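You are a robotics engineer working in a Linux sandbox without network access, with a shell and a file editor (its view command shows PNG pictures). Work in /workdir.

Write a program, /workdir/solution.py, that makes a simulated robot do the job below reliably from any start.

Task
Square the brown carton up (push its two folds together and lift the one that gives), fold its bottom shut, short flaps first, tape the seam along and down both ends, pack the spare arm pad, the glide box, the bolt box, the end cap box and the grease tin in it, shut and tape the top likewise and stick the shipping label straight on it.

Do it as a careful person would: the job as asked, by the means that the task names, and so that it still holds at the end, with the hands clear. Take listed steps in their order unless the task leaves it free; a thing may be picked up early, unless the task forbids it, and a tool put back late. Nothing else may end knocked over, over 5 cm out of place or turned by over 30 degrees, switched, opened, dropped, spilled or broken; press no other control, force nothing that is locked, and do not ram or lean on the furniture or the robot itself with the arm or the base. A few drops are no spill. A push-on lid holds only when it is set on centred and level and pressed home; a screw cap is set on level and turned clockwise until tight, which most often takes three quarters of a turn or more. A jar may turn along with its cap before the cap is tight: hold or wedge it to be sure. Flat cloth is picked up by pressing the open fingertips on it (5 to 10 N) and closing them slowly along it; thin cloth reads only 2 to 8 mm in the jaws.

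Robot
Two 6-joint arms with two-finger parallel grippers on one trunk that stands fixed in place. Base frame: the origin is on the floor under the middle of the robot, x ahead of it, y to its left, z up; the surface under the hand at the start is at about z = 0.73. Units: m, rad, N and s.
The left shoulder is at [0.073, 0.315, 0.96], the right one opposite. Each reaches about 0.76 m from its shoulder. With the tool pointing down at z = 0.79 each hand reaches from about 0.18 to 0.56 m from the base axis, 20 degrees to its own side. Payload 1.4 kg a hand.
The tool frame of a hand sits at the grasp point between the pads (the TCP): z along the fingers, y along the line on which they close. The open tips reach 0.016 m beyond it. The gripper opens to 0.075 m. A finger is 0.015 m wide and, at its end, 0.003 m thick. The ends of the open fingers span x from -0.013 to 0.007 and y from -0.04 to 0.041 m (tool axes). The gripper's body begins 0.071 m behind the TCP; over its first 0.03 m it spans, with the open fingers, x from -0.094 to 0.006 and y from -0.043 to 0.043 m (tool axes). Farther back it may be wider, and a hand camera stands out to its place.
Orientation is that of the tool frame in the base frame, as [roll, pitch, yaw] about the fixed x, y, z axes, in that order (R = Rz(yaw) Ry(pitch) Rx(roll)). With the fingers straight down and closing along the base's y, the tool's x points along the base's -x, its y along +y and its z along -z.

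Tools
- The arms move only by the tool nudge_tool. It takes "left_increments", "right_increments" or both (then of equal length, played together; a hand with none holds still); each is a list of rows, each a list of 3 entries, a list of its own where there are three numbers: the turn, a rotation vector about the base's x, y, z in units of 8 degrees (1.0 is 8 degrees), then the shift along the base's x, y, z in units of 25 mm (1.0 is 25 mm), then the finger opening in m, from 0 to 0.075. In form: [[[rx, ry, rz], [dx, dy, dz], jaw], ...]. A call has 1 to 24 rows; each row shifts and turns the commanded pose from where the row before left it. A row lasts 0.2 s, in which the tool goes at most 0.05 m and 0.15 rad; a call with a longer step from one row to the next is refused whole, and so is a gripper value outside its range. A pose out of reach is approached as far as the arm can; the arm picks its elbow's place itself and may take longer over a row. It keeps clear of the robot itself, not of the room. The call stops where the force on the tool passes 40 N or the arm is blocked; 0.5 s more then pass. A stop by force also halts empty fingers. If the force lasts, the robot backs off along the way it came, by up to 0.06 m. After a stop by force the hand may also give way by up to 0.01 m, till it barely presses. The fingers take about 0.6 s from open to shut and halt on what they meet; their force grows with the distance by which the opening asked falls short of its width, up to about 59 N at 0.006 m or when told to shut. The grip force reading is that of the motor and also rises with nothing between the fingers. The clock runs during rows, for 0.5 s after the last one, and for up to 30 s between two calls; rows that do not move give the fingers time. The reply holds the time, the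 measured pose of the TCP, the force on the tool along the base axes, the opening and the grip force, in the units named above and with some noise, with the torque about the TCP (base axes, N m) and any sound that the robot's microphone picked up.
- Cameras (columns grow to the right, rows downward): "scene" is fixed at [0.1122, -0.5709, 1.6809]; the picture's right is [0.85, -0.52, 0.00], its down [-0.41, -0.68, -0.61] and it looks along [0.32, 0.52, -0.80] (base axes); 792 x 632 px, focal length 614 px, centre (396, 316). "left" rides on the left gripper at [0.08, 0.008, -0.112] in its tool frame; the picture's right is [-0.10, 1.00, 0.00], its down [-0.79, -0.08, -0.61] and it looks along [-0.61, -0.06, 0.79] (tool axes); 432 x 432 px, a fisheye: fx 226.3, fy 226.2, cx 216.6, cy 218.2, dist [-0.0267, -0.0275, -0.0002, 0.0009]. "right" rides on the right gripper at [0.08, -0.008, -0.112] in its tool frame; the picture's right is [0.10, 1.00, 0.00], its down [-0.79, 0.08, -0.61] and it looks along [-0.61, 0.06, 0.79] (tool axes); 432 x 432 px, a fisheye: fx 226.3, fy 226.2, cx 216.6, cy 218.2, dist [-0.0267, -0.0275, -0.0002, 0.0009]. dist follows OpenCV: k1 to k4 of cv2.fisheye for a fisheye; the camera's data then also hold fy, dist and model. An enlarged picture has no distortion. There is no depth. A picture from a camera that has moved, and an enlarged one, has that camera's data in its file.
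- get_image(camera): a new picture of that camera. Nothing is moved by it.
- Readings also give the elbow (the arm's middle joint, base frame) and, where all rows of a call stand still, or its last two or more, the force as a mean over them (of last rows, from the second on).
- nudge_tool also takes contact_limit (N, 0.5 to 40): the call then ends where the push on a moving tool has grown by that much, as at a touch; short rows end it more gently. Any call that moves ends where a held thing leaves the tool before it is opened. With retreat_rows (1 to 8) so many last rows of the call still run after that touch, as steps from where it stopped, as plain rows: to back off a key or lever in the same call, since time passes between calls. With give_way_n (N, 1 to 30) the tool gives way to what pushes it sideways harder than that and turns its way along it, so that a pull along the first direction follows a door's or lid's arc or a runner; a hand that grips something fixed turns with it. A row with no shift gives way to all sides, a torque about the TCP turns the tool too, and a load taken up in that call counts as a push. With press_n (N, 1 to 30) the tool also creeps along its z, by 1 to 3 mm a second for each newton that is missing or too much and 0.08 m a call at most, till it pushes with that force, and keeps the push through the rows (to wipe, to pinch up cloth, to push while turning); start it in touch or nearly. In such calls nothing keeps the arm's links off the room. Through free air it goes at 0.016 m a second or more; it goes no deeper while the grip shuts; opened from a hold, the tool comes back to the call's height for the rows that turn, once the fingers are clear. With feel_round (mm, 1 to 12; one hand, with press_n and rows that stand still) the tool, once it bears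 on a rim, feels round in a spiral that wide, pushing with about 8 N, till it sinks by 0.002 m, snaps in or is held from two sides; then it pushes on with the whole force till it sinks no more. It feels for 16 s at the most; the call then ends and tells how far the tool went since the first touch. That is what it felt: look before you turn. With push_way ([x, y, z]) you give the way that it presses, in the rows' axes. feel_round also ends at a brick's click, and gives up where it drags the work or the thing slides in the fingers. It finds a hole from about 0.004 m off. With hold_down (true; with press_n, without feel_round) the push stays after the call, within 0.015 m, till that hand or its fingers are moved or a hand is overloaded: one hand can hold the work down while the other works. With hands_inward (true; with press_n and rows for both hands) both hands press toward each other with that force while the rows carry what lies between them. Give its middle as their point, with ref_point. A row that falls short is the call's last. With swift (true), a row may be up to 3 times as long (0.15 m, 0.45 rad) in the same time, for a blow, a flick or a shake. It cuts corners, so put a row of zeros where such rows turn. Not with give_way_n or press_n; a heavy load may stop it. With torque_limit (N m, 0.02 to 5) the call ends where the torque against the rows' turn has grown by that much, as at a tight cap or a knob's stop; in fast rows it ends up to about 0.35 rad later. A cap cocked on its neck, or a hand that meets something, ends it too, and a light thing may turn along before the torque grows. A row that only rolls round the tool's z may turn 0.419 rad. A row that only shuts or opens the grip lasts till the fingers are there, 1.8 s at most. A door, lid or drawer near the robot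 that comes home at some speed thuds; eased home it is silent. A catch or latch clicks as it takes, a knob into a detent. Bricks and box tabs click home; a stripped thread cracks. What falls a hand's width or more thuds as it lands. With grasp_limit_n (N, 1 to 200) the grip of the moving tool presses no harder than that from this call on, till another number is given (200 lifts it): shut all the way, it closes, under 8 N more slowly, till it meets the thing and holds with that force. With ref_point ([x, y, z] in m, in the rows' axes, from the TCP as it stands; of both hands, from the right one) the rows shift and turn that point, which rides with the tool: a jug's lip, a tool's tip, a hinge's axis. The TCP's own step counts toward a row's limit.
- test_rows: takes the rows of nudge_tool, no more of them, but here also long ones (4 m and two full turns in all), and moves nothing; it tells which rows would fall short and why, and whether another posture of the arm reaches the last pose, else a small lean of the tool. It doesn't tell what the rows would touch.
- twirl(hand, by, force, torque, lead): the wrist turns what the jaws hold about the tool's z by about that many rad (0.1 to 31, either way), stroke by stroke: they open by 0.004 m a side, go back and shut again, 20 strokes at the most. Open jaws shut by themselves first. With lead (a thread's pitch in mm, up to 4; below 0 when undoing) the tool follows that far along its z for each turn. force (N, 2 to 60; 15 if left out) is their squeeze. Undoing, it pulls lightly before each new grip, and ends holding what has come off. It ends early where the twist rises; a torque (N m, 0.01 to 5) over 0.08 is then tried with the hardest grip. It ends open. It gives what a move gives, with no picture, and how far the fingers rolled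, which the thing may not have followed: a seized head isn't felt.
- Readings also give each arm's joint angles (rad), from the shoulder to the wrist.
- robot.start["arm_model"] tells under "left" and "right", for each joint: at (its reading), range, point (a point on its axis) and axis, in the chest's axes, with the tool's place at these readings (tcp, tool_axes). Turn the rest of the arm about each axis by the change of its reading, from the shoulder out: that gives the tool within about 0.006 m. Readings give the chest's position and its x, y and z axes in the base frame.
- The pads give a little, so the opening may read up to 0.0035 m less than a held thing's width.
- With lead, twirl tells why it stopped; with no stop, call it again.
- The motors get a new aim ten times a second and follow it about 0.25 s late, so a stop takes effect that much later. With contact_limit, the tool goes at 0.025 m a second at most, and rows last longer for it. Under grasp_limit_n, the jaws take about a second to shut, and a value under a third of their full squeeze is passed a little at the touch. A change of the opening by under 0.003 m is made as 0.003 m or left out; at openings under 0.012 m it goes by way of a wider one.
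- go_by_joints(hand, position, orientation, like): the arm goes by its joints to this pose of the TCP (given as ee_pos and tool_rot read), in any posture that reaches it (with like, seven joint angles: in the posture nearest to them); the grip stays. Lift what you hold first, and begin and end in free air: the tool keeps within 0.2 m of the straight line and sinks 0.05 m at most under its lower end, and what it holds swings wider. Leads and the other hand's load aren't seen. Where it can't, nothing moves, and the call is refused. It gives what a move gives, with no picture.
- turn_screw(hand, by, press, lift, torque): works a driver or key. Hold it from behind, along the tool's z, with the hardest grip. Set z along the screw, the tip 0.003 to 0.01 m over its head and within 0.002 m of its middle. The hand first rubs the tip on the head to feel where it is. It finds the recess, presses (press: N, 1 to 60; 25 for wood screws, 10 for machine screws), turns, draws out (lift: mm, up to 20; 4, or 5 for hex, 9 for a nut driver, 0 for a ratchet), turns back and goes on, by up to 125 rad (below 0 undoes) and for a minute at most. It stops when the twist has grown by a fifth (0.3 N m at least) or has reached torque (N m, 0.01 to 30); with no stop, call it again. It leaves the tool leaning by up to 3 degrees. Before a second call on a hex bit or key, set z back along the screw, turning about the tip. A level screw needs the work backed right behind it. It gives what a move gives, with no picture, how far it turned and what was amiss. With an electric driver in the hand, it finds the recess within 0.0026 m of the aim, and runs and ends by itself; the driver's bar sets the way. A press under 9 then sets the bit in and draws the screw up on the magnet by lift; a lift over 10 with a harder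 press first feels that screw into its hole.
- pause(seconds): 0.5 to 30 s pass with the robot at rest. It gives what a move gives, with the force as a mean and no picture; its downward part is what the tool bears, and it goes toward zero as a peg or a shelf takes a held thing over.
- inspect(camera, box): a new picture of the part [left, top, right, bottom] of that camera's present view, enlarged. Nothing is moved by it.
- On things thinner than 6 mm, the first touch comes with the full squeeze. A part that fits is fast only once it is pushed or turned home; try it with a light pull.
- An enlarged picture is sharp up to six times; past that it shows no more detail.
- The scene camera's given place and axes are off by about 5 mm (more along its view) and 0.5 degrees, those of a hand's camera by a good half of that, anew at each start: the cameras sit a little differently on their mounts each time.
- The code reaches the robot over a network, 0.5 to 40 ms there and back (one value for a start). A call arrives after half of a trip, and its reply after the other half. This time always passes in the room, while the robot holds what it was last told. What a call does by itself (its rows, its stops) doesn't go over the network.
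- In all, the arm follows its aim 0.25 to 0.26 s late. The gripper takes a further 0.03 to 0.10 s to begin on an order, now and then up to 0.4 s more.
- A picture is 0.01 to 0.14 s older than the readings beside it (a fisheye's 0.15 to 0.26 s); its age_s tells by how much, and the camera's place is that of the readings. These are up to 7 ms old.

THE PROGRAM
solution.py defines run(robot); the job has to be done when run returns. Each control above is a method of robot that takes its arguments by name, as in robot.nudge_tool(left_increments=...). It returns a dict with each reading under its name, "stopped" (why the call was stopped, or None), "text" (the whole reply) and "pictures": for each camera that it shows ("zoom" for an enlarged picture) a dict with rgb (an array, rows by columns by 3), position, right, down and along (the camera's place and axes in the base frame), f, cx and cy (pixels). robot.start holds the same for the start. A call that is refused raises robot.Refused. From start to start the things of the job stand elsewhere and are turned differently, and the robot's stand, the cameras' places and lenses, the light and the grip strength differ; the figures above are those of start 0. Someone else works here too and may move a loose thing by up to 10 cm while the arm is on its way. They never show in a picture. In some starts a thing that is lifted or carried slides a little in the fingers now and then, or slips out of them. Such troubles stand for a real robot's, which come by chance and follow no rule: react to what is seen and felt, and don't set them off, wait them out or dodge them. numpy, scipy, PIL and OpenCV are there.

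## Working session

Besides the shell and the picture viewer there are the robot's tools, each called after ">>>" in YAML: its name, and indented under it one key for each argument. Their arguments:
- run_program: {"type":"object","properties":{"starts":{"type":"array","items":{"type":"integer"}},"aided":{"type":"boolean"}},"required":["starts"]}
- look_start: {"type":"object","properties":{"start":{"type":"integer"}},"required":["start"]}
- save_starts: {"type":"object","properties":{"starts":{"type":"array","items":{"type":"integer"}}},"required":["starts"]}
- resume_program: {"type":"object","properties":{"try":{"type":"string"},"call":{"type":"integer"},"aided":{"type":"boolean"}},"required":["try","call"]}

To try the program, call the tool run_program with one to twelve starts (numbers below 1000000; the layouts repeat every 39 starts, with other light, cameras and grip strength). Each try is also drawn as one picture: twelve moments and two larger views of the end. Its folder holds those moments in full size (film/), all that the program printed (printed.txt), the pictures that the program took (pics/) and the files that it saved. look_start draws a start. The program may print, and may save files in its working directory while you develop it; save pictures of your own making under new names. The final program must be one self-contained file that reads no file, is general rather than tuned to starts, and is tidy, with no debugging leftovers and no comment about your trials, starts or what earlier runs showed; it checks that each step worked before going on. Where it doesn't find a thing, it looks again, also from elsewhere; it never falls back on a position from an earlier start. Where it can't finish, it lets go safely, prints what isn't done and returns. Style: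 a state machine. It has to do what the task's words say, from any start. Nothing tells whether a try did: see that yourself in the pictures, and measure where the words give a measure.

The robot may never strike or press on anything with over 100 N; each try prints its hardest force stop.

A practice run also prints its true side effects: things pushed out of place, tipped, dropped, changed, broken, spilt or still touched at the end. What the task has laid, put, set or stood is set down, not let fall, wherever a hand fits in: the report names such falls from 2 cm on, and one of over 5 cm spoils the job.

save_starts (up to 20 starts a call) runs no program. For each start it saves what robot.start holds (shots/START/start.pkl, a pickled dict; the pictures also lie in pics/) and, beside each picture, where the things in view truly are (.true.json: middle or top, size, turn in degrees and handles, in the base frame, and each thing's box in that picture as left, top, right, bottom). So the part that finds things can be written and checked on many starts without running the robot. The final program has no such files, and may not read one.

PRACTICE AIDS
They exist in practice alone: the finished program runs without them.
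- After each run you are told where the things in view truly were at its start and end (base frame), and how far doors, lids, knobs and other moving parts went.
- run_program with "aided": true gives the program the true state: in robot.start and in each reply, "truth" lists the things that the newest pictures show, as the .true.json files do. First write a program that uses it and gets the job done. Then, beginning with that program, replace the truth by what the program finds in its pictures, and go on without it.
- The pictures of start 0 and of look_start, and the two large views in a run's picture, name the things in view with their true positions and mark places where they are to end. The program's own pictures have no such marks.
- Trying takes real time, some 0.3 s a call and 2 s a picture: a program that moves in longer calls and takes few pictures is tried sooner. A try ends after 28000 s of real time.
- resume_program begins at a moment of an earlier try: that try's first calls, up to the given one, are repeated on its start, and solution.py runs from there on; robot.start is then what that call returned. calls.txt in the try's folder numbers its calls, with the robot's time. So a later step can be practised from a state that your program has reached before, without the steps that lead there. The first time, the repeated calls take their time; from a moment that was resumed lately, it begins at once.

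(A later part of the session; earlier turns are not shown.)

```bash
cd /workdir && sed -n 1010,1400p solution.py
```

```text
    def sight_fingertips(self, hand, views):
        """Learns where a hand's camera sits from where the open fingertips show: they stay dark in all its pictures."""
        views, seen = [view for view in views if view.camera == hand], []
        light = np.max([np.exp(view.tints[..., 2]) for view in views], 0)
        for u, v in views[0].project(OPEN_TIPS, self.fitting[hand]).astype(int) - 20:
            patch = cv2.resize(light[v:v + 40, u:u + 40], None, fx=4, fy=4, interpolation=cv2.INTER_CUBIC)
            blobs = cv2.connectedComponents((patch < np.percentile(patch, (3, 60)).mean()).astype(np.uint8))[1]
            rows, columns = np.nonzero(blobs == np.bincount(blobs[-1], blobs[-1] > 0).argmax())
            seen.append((u + (columns[rows < rows.min() + 8].mean() - 1.5) / 4, v + rows.min() / 4 - 0.5))

        def misfit(x):
            return np.r_[(views[0].project(OPEN_TIPS, nudged(self.fitting[hand], x * MOUNT_SIGMA)) - seen).ravel() / 0.3, x]

        best = least_squares(misfit, np.zeros(6))
        if best.cost < 16:
            self.likely[hand] = (best.x * MOUNT_SIGMA, MOUNT_SIGMA * (0.1, 0.1, 0.1, 1, 1, 1))

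    def calibrate(self, views, spreads):
        """Fits the strays of the arms, the mounts of the cameras and the places of all things to the pictures."""
        names, carton = list(self.things), self.carton.parts()

        def unpack(x):
            strays = dict(zip(HANDS, x[:18].reshape(2, 9) + np.outer(x[[3, 12]], WRIST_LEVER * np.eye(9)[6])))
            return strays, dict(zip(CAMERAS, x[18:36].reshape(3, 6))), x[36:].reshape(-1, 3)

        def build(x):
            strays, mounts, moves = unpack(x)
            parts = placed(slid(self.carton.place, moves[0]) @ inv(self.carton.place), carton)
            for name, move in zip(names, moves[1:]):
                parts += placed(slid(self.things[name], move), SHAPES[name])
            return parts, [self.camera_pose(view, strays.get(view.camera), mounts[view.camera]) for view in views]

        strays = [self.arms[hand].stray - self.arms[hand].stray[3] * WRIST_LEVER * np.eye(9)[6] for hand in HANDS]
        x = np.concatenate(strays + [self.mount[camera] for camera in CAMERAS] + [np.zeros(3 + 3 * len(names))])
        likely, sigma = np.hstack([(0 * STRAY_SIGMA, STRAY_SIGMA)] * 2 + [self.likely[camera] for camera in CAMERAS]
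                                  + [((0, 0, 0), (0.03, 0.03, 0.1))] * (1 + len(names)))
        x, met = fit(build, x, sigma, views, spreads=spreads, spacing=0.015, likely=likely)
        strays, self.mount, moves = unpack(x)
        self.carton = self.carton._replace(place=slid(self.carton.place, moves[0]))
        self.things = {name: slid(self.things[name], move) for name, move in zip(names, moves[1:])}
        for hand in HANDS:
            self.arms[hand].set_stray(strays[hand])
        for view in views:
            view.pose = self.camera_pose(view, strays.get(view.camera), self.mount[view.camera])
        return met

    def fit_carton(self, guess, views, opening, flaps):
        """The carton near a guess that agrees best with the pictures; opening and flaps tell how unsure those are."""
        def carton(x):
            return Carton(slid(guess.place, x), guess.stance, guess.opening + x[3], guess.flaps + x[4:])

        sigma = np.r_[0.02, 0.02, 0.1, opening, np.ones(4) * flaps] + 1e-5
        x, met = fit(lambda x: (carton(x).parts(), [view.pose for view in views]), np.zeros(8), sigma, views,
                     self.parts('carton'), SPREADS)
        return carton(x), met

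    def find_carton(self, views, guesses=None, opening=0.0, flaps=0.02):
        """Brings the carton up to date, looking farther round if it isn't where it was thought to be."""
        guesses = guesses or [self.carton]
        found = [self.fit_carton(guess, views, opening, flaps) for guess in guesses]
        if max(met for _, met in found) < WELL_MET:
            for guess in guesses:
                place, _ = self.hunt(placed(inv(guess.place), guess.parts()), guess.place, views, 0.13, 0.8)
                found.append(self.fit_carton(guess._replace(place=place), views, opening, flaps))
        carton, met = max(found, key=lambda pair: pair[1])
        if met < BARELY_MET:
            raise Trouble("can't make out the carton")
        self.carton = carton
        return carton

    def find_long_flap(self, i, views):
        """Looks whether a long flap of the standing carton is clearly more open than it should be."""
        def carton(angle):
            return self.carton._replace(flaps=np.where(np.arange(4) == i, angle, self.carton.flaps))

        others, cameras = self.carton.parts() + self.parts('carton'), [view.pose for view in views]
        del others[3 * i + 1]
        found = [fit(lambda x: ([carton(x).parts()[3 * i + 1]], cameras), [angle], [0.1], views, others, (6, 4, 2.5))
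                 for angle in (self.carton.flaps[i], *np.arange(-40 * DEG, self.carton.flaps[i], 10 * DEG))]
        angle, met = max(found, key=lambda pair: pair[1])
        if met > max(found[0][1] + 0.2, WELL_MET):
            self.carton = carton(angle)
        return self.carton.flaps[i]

    def lean(self, height, views):
        """How far from upright the carton is that hangs between the fingertips, which are so high over its bottom."""
        left, right = map(self.arms.tip, HANDS)
        pivot = tool((left + right) / 2, np.cross(left - right, np.cross(Z, left - right)), left - right)
        shape = Carton(shift(-height * Z), ON_BOTTOM, np.pi / 2, np.zeros(4)).parts()
        found = [self.adjust(shape, pivot @ turn(a * DEG * X), (0.005, 0.01, 0.01, 0.15, 0.06, 0.06), views, 'carton')
                 for a in range(-135, 31, 15)]
        pose, met = max(found, key=lambda pair: pair[1])
        return np.arccos(pose[2, 2])

    def tape_on_top(self, views):
        """Whether the standing carton's taped end is up; if it isn't, the pictures show its inside there."""
        seam = apply(raised(self.carton.place, 2 * CREASES[0] + FLAP + CARD), np.linspace(-0.1 * Y, 0.1 * Y, 40))
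        tints = np.vstack([tints[free] for tints, free in (view.sample(view.project(seam)) for view in views)])
        return 2 * likeness(tints, AMBER).sum() > likeness(tints, BROWN).sum()

    def adjust(self, shape, pose, sigma, views, but=None, spreads=SPREADS):
        """The pose near a guess at which a shape agrees best with the pictures; sigma goes by the guess's own axes."""
        cameras = [view.pose for view in views]
        x, met = fit(lambda x: (placed(nudged(pose, x), shape), cameras), np.zeros(6), np.add(sigma, 1e-5), views,
                     self.parts(but), spreads, 0.006)
        return nudged(pose, x), met

    def on_board(self, board, pose):
        return within(self.things[board], 2 * SHAPES[board][0].half[:2], pose)

    def in_carton(self, pose):
        return self.carton.stance == ON_BOTTOM and within(self.carton.place, (WIDTH, LENGTH), pose)

    def let_down(self, name, pose):
        """A loose thing's pose, lying on the board or the table under it."""
        if name not in ITEMS + ('gun',) or self.in_carton(pose):
            return pose
        support = TABLE + BOARD * any(self.on_board(board, pose) for board in ('order board', 'packing board'))
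        return level(*pose[:2, 3], heading(pose), support + GUN_HEIGHT * (name == 'gun'))

    def find(self, name, views, sure=True, reach=0.13):
        """Brings a thing's place up to date, looking farther round if it isn't where it was thought to be."""
        shape, guess, sigma = SHAPES[name], self.let_down(name, self.things[name]), (0.015, 0.015, 0.002, 0, 0, 0.12)
        found = [self.adjust(shape, guess, sigma, views, name)]
        if found[0][1] < WELL_MET or not sure:
            guess, _ = self.hunt(shape, guess, views, reach, {'grease tin': 0, 'gun': np.pi}.get(name, np.pi / 2))
            found.append(self.adjust(shape, self.let_down(name, guess), sigma, views, name))
        pose, met = max(found, key=lambda pair: pair[1])
        if met < BARELY_MET:
            self.missing.add(name)
            raise Trouble(f"can't make out the {name}")
        self.missing.discard(name)
        self.things[name] = pose
        return pose

    def find_held(self, hand, views):
        """Brings up to date how a thing sits in the jaws: it may have slid or swivelled between them."""
        arm, tool_pose = self.arms[hand], self.arms.pose(hand)
        held, found = arm.held, []
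        for swivel in (0, -0.18, 0.18, -0.4, 0.4):
            found.append(self.adjust(placed(held.pose, SHAPES[held.name]), tool_pose @ turn(swivel * Y),
                                     (0.008, 0.002, 0.008, 0.02, 0.1, 0.02), views, held.name, NEAR_SPREADS))
            if found[0][1] >= WELL_MET:
                break
        moved_tool, met = max(found, key=lambda pair: pair[1])
        if met >= HARDLY_MET:
            arm.held = held._replace(pose=inv(tool_pose) @ moved_tool @ held.pose)
        return met >= HARDLY_MET


# ---------------------------------------------------------------- where the hands go

LEFT_FOLD, RIGHT_FOLD = LENGTH / 2, -LENGTH / 2 - WIDTH
LID, END, CRADLE_JAW, PINCH_DEPTH = CREASES[0] + CARD, LENGTH / 2 + CARD, 0.06, 0.018
PINCHED = CREASES[1] + FLAP - PINCH_DEPTH
CARRYING_GRIP = tool((-0.075, -0.015, -0.004), (np.tan(10 * DEG), 0, -1), -X)
TAPING_GRIP = tool((-0.075, -0.015, -0.004), (np.tan(12 * DEG), 0, -1), X)
GUN_BALLS = np.vstack([chain((-0.14, -0.015, 0), (-0.03, -0.015, 0), 0.019, 6),
                       chain(ROLLER - 0.016 * Z, ROLLER + 0.016 * Z, 0.014, 3), [[0.11, -0.025, 0, 0.028]],
                       [(0.036 + 0.03 * np.cos(a), 0.0095 + 0.03 * np.sin(a), 0, 0.028) for a in np.arange(8) * np.pi / 4]])
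# Views for matching arms and cameras: the fingertips from the carton's middle, forward lean, inward tilt, roll.
SURVEY = (((-0.03, 0.17, 0.045), 10, 30, 0), ((0.0, 0.13, 0.12), 20, 40, 85), ((0.0, 0.26, 0.16), 10, -15, -70),
          ((-0.06, 0.14, 0.17), 55, 10, 20), ((-0.02, 0.33, 0.15), 10, 0, 10))


def slanted(hand, place, point, lean, tilt, camera=-X):
    """Fingertips at a point of a place, pointing down, ahead by lean and toward the other hand by tilt (degrees)."""
    return place @ poke(point, (np.tan(lean * DEG), -SIDE[hand] * np.tan(tilt * DEG), -1), camera)


def park(hand):
    return slanted(hand, np.eye(4), (0.335, SIDE[hand] * 0.42, 0.985), 14, 6)


def survey_pose(hand, middle, view, more):
    (x, y, z), lean, tilt, roll = view
    pose = slanted(hand, level(np.clip(middle[0], 0.42, 0.44), middle[1], 0), (x, SIDE[hand] * y, z), lean + more, tilt)
    return pose @ turn(SIDE[hand] * roll * DEG * Z)


def right_fold(opening):
    """How far the right fold goes left and up as the lying carton opens (degrees)."""
    a = opening * DEG
    return WIDTH * vec(0, np.cos(FLAT) - np.cos(a), np.sin(a) - np.sin(FLAT)) - CARD * np.sin(a) * Y


def cradle(place, opening, lean, out=0.0):
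    """The right hand's open jaws over the lying carton's upper right corner."""
    tilt = np.interp(opening, (40, 93, 111), (25, 32, 6))
    sin, cos = np.sin(tilt * DEG), np.cos(tilt * DEG)
    sunk = np.interp(opening, (60, 90, 93, 111), (CRADLE_JAW * sin * sin / cos, 0, 0, -0.009))
    corner = vec(0, RIGHT_FOLD, 0.014) + right_fold(opening)
    return slanted('right', place, corner + (0, CRADLE_JAW / 2 * cos + sunk - out, -CRADLE_JAW / 2 * sin), lean, tilt)


def pinch(hand, middle, opening, slope, depth=PINCH_DEPTH):
    """Jaws round the edge of a short flap of the open tube, sloping down to the front wall by so many degrees."""
    wall = middle @ wall_frames(opening)[2 - SIDE[hand]]
    way = vec(np.cos(slope * DEG), -SIDE[hand] * np.sin(slope * DEG), 0)
    return wall @ poke((depth - CREASES[1] - FLAP, 0, 0), way, -SIDE[hand] * Y)


def tipped(start, end, angle, lift):
    """The tube's middle on its way from lying at start to standing at end, as it turns over its far flaps' edges."""
    first, a = apply(start, -PINCHED * X), angle * DEG
    spot = [np.interp(angle, (0, 50, 90), way) for way in zip(first, (0.375, end[1, 3]), end[:2, 3])]
    yaw = np.interp(angle, (0, 50, 90), (heading(start), 0, heading(end)))
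    z = TABLE + (PINCHED + CREASES[0] + FLAP) * np.sin(a) + (WIDTH / 2 + CARD) * np.cos(a) + lift
    return level(spot[0], spot[1], yaw, z) @ turn(a * Y) @ shift(PINCHED * X)


def on_flap(angle, reach, half, crease, off):
    """How far from the standing carton's middle, and how high over it, fingertips are that touch a flap."""
    sin, cos = np.sin(angle * DEG), np.cos(angle * DEG)
    return half - reach * sin + off * cos, crease + reach * cos + off * sin


def flap_under(hand, centre, short, tip):
    """The angle of the flap under a hand's fingertips, and how far they are from its crease."""
    point = apply(inv(centre), tip)
    inward, up = (WIDTH, LENGTH)[short] / 2 - SIDE[hand] * point[short], point[2] - CREASES[short]
    reach = np.hypot(inward, up)
    return (np.arctan2(inward, up) + np.arcsin(min(1, 0.007 / reach))) / DEG, reach


def on_short_flap(hand, centre, angle, reach, lean, off=0.007):
    """Fingertips on a short flap; as it goes down, the hand's camera swings outward, clear of the long flaps."""
    y, z = on_flap(angle, reach, LENGTH / 2, CREASES[1], off)
    tilts, roll = dict(left=((25, 25, 25, 24), 90), right=((10, 18, 25, 17), -75))[hand]
    swung = np.interp(angle, (45, 95), (0, 1))
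    return slanted(hand, centre, (0.015 * (swung - 1), SIDE[hand] * y, z), lean, np.interp(angle, (0, 50, 90, 120), tilts),
                   rot(-swung * roll * DEG * Z) @ -X)


def on_long_flap(hand, centre, angle, reach, lean, off=0.007):
    """The left hand works the back flap and the right hand the front one."""
    x, z = on_flap(angle, reach, WIDTH / 2, CREASES[0], off)
    if hand == 'left':
        return slanted(hand, centre, (x, 0.06, z), lean, 45, Y)
    return slanted(hand, centre, (-x, 0.06, z), 35 + lean / 2, 30)


def on_both_flaps(centre, angle):
    """The left hand's pose and opening for holding both long flaps down."""
    x, z = on_flap(angle, 0.064, WIDTH / 2, CREASES[0], 0.007)
    return slanted('left', centre, (0, 0.06, z), 0, 45, Y), min(0.075, 2 * x - 0.003)


def brace(centre, height):
    """The left fingertips on the shut carton, beside the gun's way."""
    return slanted('left', centre, (0.06, 0.08, LID + height), -35, 55, Y)


def rolling(centre, y, z, pitch):
    """The gun with its roller at a point over the seam, trailing its nose, which points down by so many degrees."""
    return centre @ shift(0, y, z) @ turn(-np.pi / 2 * Z) @ turn(pitch * DEG * Y) @ turn(np.pi / 2 * X) @ shift(-ROLLER)


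def on_long_wall(hand, place, opening, height, swing, out=0.0):
    """Shut fingertips against the middle of a long wall of the standing carton, swung along it by so many degrees."""
    side, sin, cos = SIDE[hand], np.sin(50 * DEG), np.cos(50 * DEG)
    way = vec(-side * cos, -side * sin * np.sin(swing * DEG), -sin * np.cos(swing * DEG))
    point = side * (WIDTH / 2 * vec(np.sin(opening), -np.cos(opening), 0) + (0.009 + out) * X) + height * Z
    pose = place @ poke(point, way, -place[0, :3])
    return pose @ turn(dict(left=20, right=60)[hand] * DEG * Z)


def on_label(label, back, up, slope):
    """Jaws round the label's near end, which they bend up by so many degrees, and drawn back and up with it."""
    return label @ shift(-0.019 - back, 0, up) @ turn(slope * DEG * Y) @ poke(-0.02 * X, (1, 0.14, 0), Y)


# ---------------------------------------------------------------- the job

LEANS = range(4, 60, 2)
SWINGS = dict(left=sorted(range(-40, 95, 5), key=lambda swing: abs(swing - 45)),
              right=sorted(range(-40, 60, 5), key=lambda swing: abs(swing - 20)))
PIVOT, RETRIES = 0.036, 4
SHUT, OPEN = dict(left=0, right=0), dict(left=0.075, right=0.075)
# For each thing that is picked up: its width between the jaws (a box may have fallen on its side), its weight and
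# the squeeze that it bears.
HANDLING = {'gun': ((0.022,), 4.3, 200), 'spare arm pad': ((0.05,), 2.0, 20), 'glide box': ((0.05, 0.038), 2.4, 12),
            'bolt box': ((0.04, 0.03), 1.0, 12), 'end cap box': ((0.04, 0.034), 2.0, 12), 'grease tin': ((0.052,), 1.0, 12)}
# The load goes in as two stacks in the middle, out of the flaps' way. For each thing: its place in the carton, and
# the hand's lean and offset on it with which both the wrist and the camera clear the short flaps.
PACKING = {'spare arm pad': ((0.034, -0.02, 0.0), 14, 0.006), 'glide box': ((-0.034, -0.007, 0.0), 7, 0.01),
           'bolt box': ((0.034, -0.003, 0.024), 0, 0.006), 'end cap box': ((-0.034, -0.002, 0.038), 7, 0.011),
           'grease tin': ((0.034, -0.002, 0.054), 0, 0.002)}
STEPS = (('square the carton up', 'fold the bottom shut', 'tape the bottom') + tuple(f'pack the {name}' for name in ITEMS)
         + ('put the order board back', 'fold the top shut', 'tape the top', 'put the tape gun back', 'stick the label on'))
# The strokes that fold two opposite flaps, the left hand's and the right hand's. For each: the flap's angle,
# how far from its crease it is pushed, and how hard. Each hand braces the carton against the other.
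SHORT_STROKES = np.array([[key, key] for key in ((0, 0.068, 0), (18, 0.067, 3), (45, 0.064, 3.3), (75, 0.061, 3.3),
                                                 (110, 0.058, 3), (140, 0.056, 2.5))])
LONG_STROKES = np.array([[(0, 0.075, 0), (0, 0.05, 0)], [(16, 0.075, 5.2), (10, 0.05, 5)], [(34, 0.074, 5.4), (10, 0.05, 4.5)],
                         [(24, 0.074, 2), (4, 0.05, 2)], [(24, 0.05, 2), (4, 0.075, 1.5)], [(30, 0.05, 6), (16, 0.075, 5.2)],
                         [(30, 0.05, 5), (50, 0.072, 5.5)], [(20, 0.052, 1), (36, 0.072, 1.5)], [(20, 0.077, 1), (36, 0.074, 1.5)],
                         [(32, 0.075, 5.4), (48, 0.073, 5.2)], [(50, 0.072, 5.6), (52, 0.07, 5.6)],
                         [(70, 0.068, 5.8), (70, 0.067, 5.8)], [(90, 0.066, 6), (90, 0.066, 6)]])
KEPT_BEND = 0.61


def packing_grips(name):
    """The ways to hold a thing across its width."""
    (body,), (_, lean, offset) = SHAPES[name], PACKING[name]
    grip = tool((offset, 0, 2 * body.half[2] + 0.002), (np.tan(lean * DEG), 0, -1), -X)
    return [turn(a * DEG * Z) @ grip for a in range(0, 360, 45 if body.disc else 180)]


class Job:
    """The states of the job: each does one step, checks it and names the next."""

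    def __init__(self, robot):
        self.arms = Arms(robot)
        self.eyes = Eyes(robot, self.arms)
        self.home, self.done, self.tries, self.failed = {}, set(), Counter(), None
        self.bent, self.stuck = np.zeros((2, 2)), set()

    def unpacked(self):
        return [name for name in ITEMS if name not in self.eyes.load]

    def end(self):
        return 'top' if self.eyes.carton.stance == ON_BOTTOM else 'bottom'

    def travel(self, goals, jaws=None):
        """Moves through free air, keeping high beyond the order board, where other things lie."""
        held = [self.arms[hand].held.name for hand in HANDS if self.arms[hand].held]
        beyond = box(shift(0.6, self.eyes.things.get('order board', shift(Y))[1, 3] + 0.45, TABLE), (0.8, 0.4, 0.26), GREY)
        obstacles = self.eyes.parts(*held) + self.eyes.leaflet + [beyond]
        if not self.arms.travel(goals, obstacles, jaws):
            self.arms.travel({hand: park(hand) for hand in HANDS}, obstacles)
            if not self.arms.travel(goals, obstacles, jaws):
                raise Trouble('no free way for the arms')

    def park(self, *hands):
        self.travel({hand: park(hand) for hand in hands})

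    def is_tube(self):
        """Whether the carton stands with no end shut, so that it can still go out of square."""
        return self.eyes.carton.stance == ON_FLAPS and 'fold the bottom shut' not in self.done

    def carton_views(self, *hands):
        return self.eyes.overlook(self.eyes.carton.middle()[:3, 3], 0.3) + self.eyes.look(*hands)

    def look_at_carton(self, *hands, **unsure):
        return self.eyes.find_carton(self.carton_views(*hands), **{'opening': 0.1 * self.is_tube(), **unsure})

    def go_to_carton(self, goals, jaws, **unsure):
        """Takes the hands to the carton, and finds it from there, where it should still be."""
        before = self.eyes.carton.place
        self.travel(goals, jaws)
        if pieces_between(before, self.look_at_carton(*HANDS, **unsure).place, 0.025, 0.2) > 1:
            raise Trouble('the carton has been moved')
        return self.eyes.carton

    def look_at(self, name, *hands, sure=True):
        return self.eyes.find(name, self.eyes.overlook(self.eyes.things[name][:3, 3], 0.25) + self.eyes.look(*hands), sure)

    def look_at_board(self, guess):
        """Finds the order board near a guess, and what lies on it, which should have gone along."""
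        eyes, things = self.eyes, self.eyes.things
        views = eyes.overlook(guess[:3, 3], 0.25) + eyes.look('left')
        riders = {name: inv(things['order board']) @ things[name] for name in self.unpacked() if eyes.on_board('order board', things[name])}
        things.update({name: guess @ pose for name, pose in riders.items()}, **{'order board': guess})
        board = eyes.find('order board', views, sure=False)
        things['order board'] = board = level(*board[:2, 3], heading(board))
        things.update({name: board @ pose for name, pose in riders.items()})
        for name in riders:
            with suppress(Trouble):
                eyes.find(name, views)
        return board

    def expect(self, **changes):
        """Notes what a move should have made of the carton, for the next look to start from."""
        self.eyes.carton = self.eyes.carton._replace(**changes)

    def corridor(self, x):
        """The place midway between the two boards at x, turned along them."""
        lines = []
        for name, side in (('order board', 1), ('packing board', -1)):
            board = self.eyes.things[name]
            slope = np.tan(heading(board))
            across = SHAPES[name][0].half[1] * np.hypot(1, slope)
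            lines.append((board[1, 3] + slope * (x - board[0, 3]) - side * across, np.arctan(slope)))
        return level(x, *np.mean(lines, 0))

    def before_leaflet(self, places, right):
        """The first of the places at which the lying carton, with its right end so far out, is clear of the leaflet."""
        edge = chain((CREASES[0] + FLAP, right, 0.005), (CREASES[0] + FLAP, LEFT_FOLD, 0.005), 0, 40)
        return max(places, key=lambda place: min(clearance(moved(place, edge), self.eyes.leaflet), 0.007))
```

```bash
cd /workdir && sed -n 1400,1690p solution.py
```

```text
        return max(places, key=lambda place: min(clearance(moved(place, edge), self.eyes.leaflet), 0.007))

    def flat_place(self):
        """Where the carton is opened: between the boards, and as far off as suits the arms and the leaflet allows."""
        ways = [(x, 0) for x in np.linspace(0.548, 0.504, 12)] + [(0.504 + 0.002 * a, -a) for a in range(3, 19, 3)] + [(0.495, 0)]
        return self.before_leaflet([self.corridor(x) @ turn(a * DEG * Z) @ shift(0, WIDTH / 2 - 0.004, 0) for x, a in ways], RIGHT_FOLD)

    def tube_place(self, place):
        """Where the opened carton is stood up from: before the station, and with room for the hands at its near end."""
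        place = place @ shift(0, np.clip(self.station()[1, 3] - place[1, 3], -0.16, 0), 0)
        return self.before_leaflet([shift(x * X) @ place @ turn(a * DEG * Z) for x in np.linspace(max(0.53 - place[0, 3], 0), 0, 10)
                                    for a in (0, 3, 6)], -LEFT_FOLD)

    def station(self):
        """Where the carton stands while it is shut and taped: there both hands get at its flaps and its seam."""
        x, aside = (0.42, 0) if self.unpacked() else (0.46, -0.04)
        y = np.clip(self.corridor(0.45)[1, 3] + aside, -0.05, 0.04)
        return level(x, y, (54 + 130 * y) * DEG)

    def gun_rest(self):
        """Where the gun lies between its uses: on its board and across the arm, so that it can be taken either way round."""
        things, rests = self.eyes.things, []
        for across in np.linspace(-0.005, 0.035, 9):
            x, y, z = apply(things['packing board'], (-0.115, across, BOARD + GUN_HEIGHT))
            bearing = np.arctan2(y - SHOULDER['right'][1], x - SHOULDER['right'][0])
            rests.append(level(x, y, bearing + 67 * DEG, z) @ shift(-SHAPES['gun'][0].pose[:3, 3] * [1, 1, 0]))
        return max(rests, key=lambda rest: min(clearance(moved(rest, GUN_BALLS), placed(things['feeder'], SHAPES['feeder'])), 0.01))

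    def hover(self, hand, name, grips):
        """Brings the open jaws close over a thing, and follows it if it is moved meanwhile. Returns the easiest grip."""
        arms, arm = self.arms, self.arms[hand]
        others, least = self.eyes.parts(name, 'order board', 'packing board'), min(HANDLING[name][0][0] + 0.028, 0.075)
        for _ in range(4):
            pose = self.eyes.things[name]
            grip = max(grips, key=lambda grip: arm.ease(pose @ grip, others))
            angles = arm.angles(pose @ grip)[0]
            jaw = max(np.linspace(0.075, least, 4), key=lambda jaw: min(clearance(arm.balls(angles, jaw), others), 0.002))
            self.travel({hand: arm.above(pose @ grip, 0.08)}, {hand: jaw})
            before, pose = pose, self.look_at(name, hand)
            if pieces_between(before, pose, 0.02, 0.25) == 1:
                arms.move({hand: raised(pose @ grip, 0.045 if name == 'gun' else 0.03)}, 0.02)
                arms.settle(hand)
                if pieces_between(pose, self.look_at(name, hand), 0.01, 0.15) == 1:
                    return grip
                arms.move({hand: arm.above(pose @ grip, 0.08)})
        raise Trouble(f"the {name} doesn't stay in one place")

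    def take(self, hand, name, grips):
        """Picks a thing up from above."""
        arms, arm = self.arms, self.arms[hand]
        widths, weight, squeeze = HANDLING[name]
        grip = self.hover(hand, name, grips)
        goal = self.eyes.things[name] @ grip
        arms.move({hand: goal}, 0.01)
        if (arms.pose(hand) - goal)[2, 3] < 0.011:
            arms.settle(hand)
        if (arms.pose(hand) - goal)[2, 3] > 0.007:
            raise Trouble(f"the jaws don't get round the {name}")
        self.home.setdefault(name, self.eyes.things[name])
        arms.stay(5, jaws={hand: 0}, grasp_limit_n=squeeze)
        if np.abs(np.subtract(widths, arms.opening(hand))).min() > 0.005:
            raise Trouble(f'the jaws missed the {name}')
        # The jaws have brought the thing to their middle; along and across them it has stayed where it was.
        seat = shift(apply(inv(arms.pose(hand)), goal[:3, 3]) * (1, 0, 1)) @ inv(grip)
        arm.held = Held(name, seat, GUN_BALLS if name == 'gun' else cover(SHAPES[name][0]), weight, arms.opening(hand))
        arms.move({hand: arm.above(arm.goal, 0.05)})

    def put(self, hand, pose, wider):
        """Sets down what a hand holds close over its place, and opens the jaws by so much."""
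        arms, arm = self.arms, self.arms[hand]
        held, goal = arm.held, pose @ inv(arm.held.pose)
        arms.move({hand: raised(goal, 0.016)}, 0.018)
        arms.settle(hand)
        arms.move({hand: raised(goal, -0.003)}, 0.006)
        if (arms.pose(hand) - goal)[2, 3] > 0.016:
            raise Trouble(f'something is in the way of the {held.name}')
        self.eyes.things[held.name], arm.held, arm.point = pose, None, TIP * Z
        arms.stay(3, jaws={hand: held.width + wider})

    def move_gun(self, pose, grips=(CARRYING_GRIP, TAPING_GRIP)):
        """Lays the gun at a place, unless it lies there."""
        arm = self.arms['right']
        if not arm.held:
            if pieces_between(self.look_at('gun', 'right'), pose, 0.02, 0.2) == 1:
                return
            self.take('right', 'gun', grips)
        self.travel(dict(right=arm.above(pose @ inv(arm.held.pose), 0.05)))
        self.eyes.find_held('right', self.eyes.overlook(pose[:3, 3], 0.25) + self.eyes.look('right'))
        self.put('right', pose, 0.028)
        self.arms.move(dict(right=arm.above(arm.goal, 0.08)))
        if pieces_between(self.look_at('gun', 'right'), pose, 0.025, 0.3) > 1:
            raise Trouble("the gun doesn't lie where it was set")

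    def haul(self, spots, start, goal, press):
        """Takes a thing over the table from start to goal by fingertips at spots(hand, place), which push as press() tells."""
        arms, hands = self.arms, list(press())

        def lags():
            return np.array([(arms[h].goal - arms.pose(h))[:3, 3] * [1, 1, 0] for h in hands])

        arms.play({h: [spots(h, start)] * 4 for h in hands}, pushes=press())
        count, at_rest, pulls = pieces_between(start, goal, 0.03, 0.15), lags(), np.zeros((len(hands), 3))
        for k in range(count + 4):
            places = [blend(start, goal, min(1, (k + i / 3) / count)) for i in (1, 2, 3)]
            arms.play({h: [spots(h, place) for place in places] for h in hands}, rest=0,
                      pushes={h: press()[h] + pull for h, pull in zip(hands, pulls)})
            if k >= count - 1 and np.abs(lags() - at_rest).max() < 0.006:
                break
            # The harder a hand presses, the softer its wrist is sideways.
            pulls = np.clip(pulls + 380 / np.linalg.norm(press()[hands[0]]) * (lags() - at_rest), -6, 6)
        arms.ease_off(*hands)

    def drag(self, hands, spots, start, goal, weight):
        """Drags a flat thing under fingertips that spots(hand, place, height) sets on it."""
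        arms, press = self.arms, 3 + weight
        arms.move({h: [spots(h, start, 0.015), spots(h, start, -0.002)] for h in hands}, 0.012)
        if max((arms.pose(h) - arms[h].goal)[2, 3] for h in hands) > 0.014:
            raise Trouble('something lies under a fingertip')
        ways = {h: (spots(h, goal, 0) - spots(h, start, 0))[:3, 3] * [1, 1, 0] for h in hands}
        pushes = {h: 0.28 * (press + weight) * way / max(np.linalg.norm(way), 0.02) - press * Z for h, way in ways.items()}
        self.haul(lambda h, place: spots(h, place, -0.002), start, goal, lambda: pushes)
        arms.move({h: arms[h].above(arms.pose(h), 0.06) for h in hands})

    def move_board(self, goal):
        """Drags the order board, with what lies on it, under a fingertip set where there is room; unless it is there."""
        arm, board = self.arms['left'], self.eyes.things['order board']
        spots = [np.sign(board[0, 0]) * vec(x, y, 0) for x in np.linspace(0, -0.075, 11) for y in (0, -0.012, 0.012, -0.03, 0.03)]

        def room(spot):
            return min(clearance(moved(board, np.array([[*spot[:2], 0.03, 0]])), self.eyes.parts('order board')), 0.04) - 0.2 * abs(spot[1])

        def tip(hand, place, height):
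            point = apply(place, spot + (BOARD + height) * Z)
            return arm.eased(lambda lean: slanted(hand, np.eye(4), point, lean, 0, Y if goal[1, 3] < 0.33 else -Y))

        for _ in range(4):
            if pieces_between(board, goal, 0.025, 0.3) == 1:
                return
            before, spot = board, max(spots, key=room)
            self.travel(dict(left=tip('left', board, 0.06)), dict(left=0))
            board = self.look_at_board(board)
            if pieces_between(board, before, 0.012, 0.1) == 1 and room(spot) > max(map(room, spots)) - 0.012:
                self.drag(['left'], tip, board, goal, 4.5 + sum(HANDLING[name][1] for name in self.unpacked()))
                board = self.look_at_board(blend(board, goal, 0.8))
        if pieces_between(board, goal, 0.025, 0.3) > 1:
            raise Trouble("the order board doesn't follow")

    def clasp(self, height, goal, goal_height):
        """Sets both hands' fingertips on the long walls of the standing carton. Returns their poses by place and height."""
        arms, place = self.arms, self.eyes.carton.place

        def tips(hand, place, height, out=0.0, spin=0, swing=None):
            opening = self.eyes.carton.opening if self.is_tube() else np.pi / 2
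            return on_long_wall(hand, place, opening, height, (swings[hand] if swing is None else swing) - SIDE[hand] * spin, out)

        ends = ((place, height + 0.02, 0.03), (place, height), (goal, goal_height))
        swings = {h: arms[h].easiest(lambda swing: [tips(h, *end, swing=swing) for end in ends], SWINGS[h]) for h in HANDS}
        place = self.go_to_carton({h: tips(h, *ends[0]) for h in HANDS}, SHUT, flaps=0.05).place
        arms.move({h: tips(h, place, height, 0.015) for h in HANDS})
        arms.settle(*HANDS)
        arms.move({h: tips(h, place, height) for h in HANDS}, 0.008)
        return tips

    def inward(self, force):
        """Pushes of the two hands toward each other."""
        way = unit(self.arms.tip('right') - self.arms.tip('left'))
        return dict(left=force * way, right=-force * way)

    def unclasp(self):
        arms, out = self.arms, self.inward(-0.025)
        arms.ease_off(*HANDS)
        arms.move({h: [shift(out[h] + up * Z) @ arms[h].goal for up in (0.003, 0.03)] for h in HANDS})

    def prod(self, height):
        """Turns the standing carton with a push near the end of its front wall, so that its back wall comes within reach."""
        arms, place = self.arms, self.eyes.carton.place

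        def tips(angle, swing, out=0.0):
            pushed = place @ turn(angle * Z, 0.07 * Y)
            return on_long_wall('right', pushed @ shift(-0.095 * Y), np.pi / 2, height, swing, out)

        angles = np.linspace(0, max(64 * DEG - heading(place), 10 * DEG), 6)
        swing = arms['right'].easiest(lambda swing: [tips(0, swing, 0.03), tips(angles[-1], swing)], SWINGS['right'])
        place = self.go_to_carton(dict(left=park('left'), right=raised(tips(0, swing, 0.03), 0.02)), SHUT, flaps=0.05).place
        arms.move(dict(right=[tips(angle, swing) for angle in angles]), 0.008)
        arms.move(dict(right=raised(tips(angles[-1], swing, 0.03), 0.03)))
        self.expect(place=place @ turn(angles[-1] * Z, 0.07 * Y))

    def slide(self, goal, slack=1):
        """Slides the standing carton to a place, unless it is there."""
        height = 0.08 if self.eyes.carton.stance == ON_BOTTOM else 0.15
        for _ in range(4):
            place = self.eyes.carton.place
            if pieces_between(place, goal, 0.012 * slack, 0.09 * slack) == 1:
                return
            if max(self.arms['left'].ease(on_long_wall('left', place, np.pi / 2, height + 0.02, s, 0.03)) for s in SWINGS['left']) < 0.02:
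                self.prod(min(height, 0.12))
            else:
                tips = self.clasp(height, goal, height)
                self.haul(lambda h, place: tips(h, place, height), self.eyes.carton.place, goal, lambda: self.inward(8))
                self.unclasp()
                self.expect(place=goal)
            self.look_at_carton(*HANDS, flaps=0.05)
        if pieces_between(self.eyes.carton.place, goal, 0.025, 0.17) > 1:
            raise Trouble("the carton doesn't slide to its place")

    def survey(self):
        """Finds everything, and learns from the same pictures how arms and cameras stray."""
        arms, eyes = self.arms, self.eyes
        self.travel({hand: park(hand) for hand in HANDS}, OPEN)
        views = eyes.look(*CAMERAS)
        eyes.first_look(views)
        eyes.calibrate(views, (14, 10, 7, 5, 3))
        eyes.find_small_things(views)
        middle = eyes.carton.middle()[:3, 3]
        for view in SURVEY:
            self.travel({h: arms[h].eased(lambda more: survey_pose(h, middle, view, more), range(0, 50, 5)) for h in HANDS})
            views += eyes.look(*HANDS)
        self.travel({hand: park(hand) for hand in HANDS}, SHUT)
        for hand in HANDS:
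            eyes.sight_fingertips(hand, views)
        for pose in (eyes.carton.middle(), eyes.things['order board'], eyes.things['packing board']):
            views += eyes.overlook(pose[:3, 3], 0.25)
        eyes.calibrate(views, (10, 7, 5, 3))
        eyes.find_small_things(views[:3] + views[-5:])
        met = eyes.calibrate(views, (4, 3, 2, 1.5, 1.3))
        if met < WELL_MET:
            raise Trouble("the pictures don't agree")
        eyes.find_leaflet(views[:3] + views[-5:], views)
        return 'turn_gun'

    def turn_gun(self):
        """Turns the gun on its board, out of the carton's way and to where it can be taken for taping."""
        self.move_gun(self.gun_rest())
        return 'centre'

    def centre(self):
        """Drags the flat carton to the middle between the boards, where there is room at both folds."""
        arms, goal = self.arms, self.flat_place()
        spots = dict(left=(-0.02, 0.07, 0.01), right=(-0.02, -0.13, 0.014))

        def tips(hand, place, height, lean=None):
            return slanted(hand, place, spots[hand] + height * Z, lean or leans[hand], 10)

        place = self.look_at_carton(*HANDS).place
        for _ in range(3):
            if pieces_between(place, goal, 0.015, 0.1) == 1:
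                break
            leans = {h: arms[h].easiest(lambda lean: [tips(h, p, 0.04, lean) for p in (place, goal)], LEANS) for h in HANDS}
            place = self.go_to_carton({h: tips(h, place, 0.04) for h in HANDS}, SHUT).place
            self.drag(HANDS, tips, place, shift(0.005 * X) @ goal, 1)
            self.expect(place=goal)
            place = self.look_at_carton(*HANDS).place
        if pieces_between(place, goal, 0.025, 0.17) > 1:
            raise Trouble("the carton isn't between the boards")
        return 'squeeze'

    def at_fold(self, hand, place, y, z):
        """Shut fingertips beside the lying carton, toed in so that one corner of them meets its fold."""
        tilt, toe = dict(left=(24, 8), right=(16, -4))[hand]
        toed = place @ shift(-0.025, y, 0) @ turn(toe * DEG * Z)
        return self.arms[hand].eased(lambda lean: slanted(hand, toed, z * Z, lean, tilt), LEANS)

    def touch_down(self, place, spots):
        """Sets fingertips on the table beside the carton's folds, and tells where they are from its place."""
        arms = self.arms
        arms.move({h: self.at_fold(h, place, y, 0.02) for h, y in spots.items()})
        arms.settle(*spots)
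        arms.move({h: self.at_fold(h, place, y, -0.002) for h, y in spots.items()}, 0.008)
        arms.stay(2, pushes={h: -3 * Z for h in spots})
        return {h: apply(inv(place), arms.tip(h)) for h in spots}

    def squeeze(self):
        """Pushes the folds together till the carton gives, and lifts the right one."""
        arms, spots = self.arms, dict(left=LEFT_FOLD + 0.008, right=RIGHT_FOLD - 0.01)
        place = self.go_to_carton({h: self.at_fold(h, self.eyes.carton.place, spots[h], 0.035) for h in HANDS}, SHUT).place
        floor = self.touch_down(place, spots)['right'][2]

        def at(hand):
            return apply(inv(place), arms.tip(hand))

        # Only a push on the lower edge of the upper layer opens the carton: any higher or lower just tilts it.
        aim = floor + 0.015
        for _ in range(8):
            arms.move(dict(right=[self.at_fold('right', place, RIGHT_FOLD - out, aim) for out in (0.013, 0.008)]), 0.005,
                      pushes=dict(right=0 * Z))
            arms.move(dict(right=self.at_fold('right', place, RIGHT_FOLD + 0.009, aim)), 0.005)
            too_high = at('right')[2] - floor - 0.0106
            if abs(too_high) < 0.0013:
                break
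            aim -= 0.8 * too_high
```

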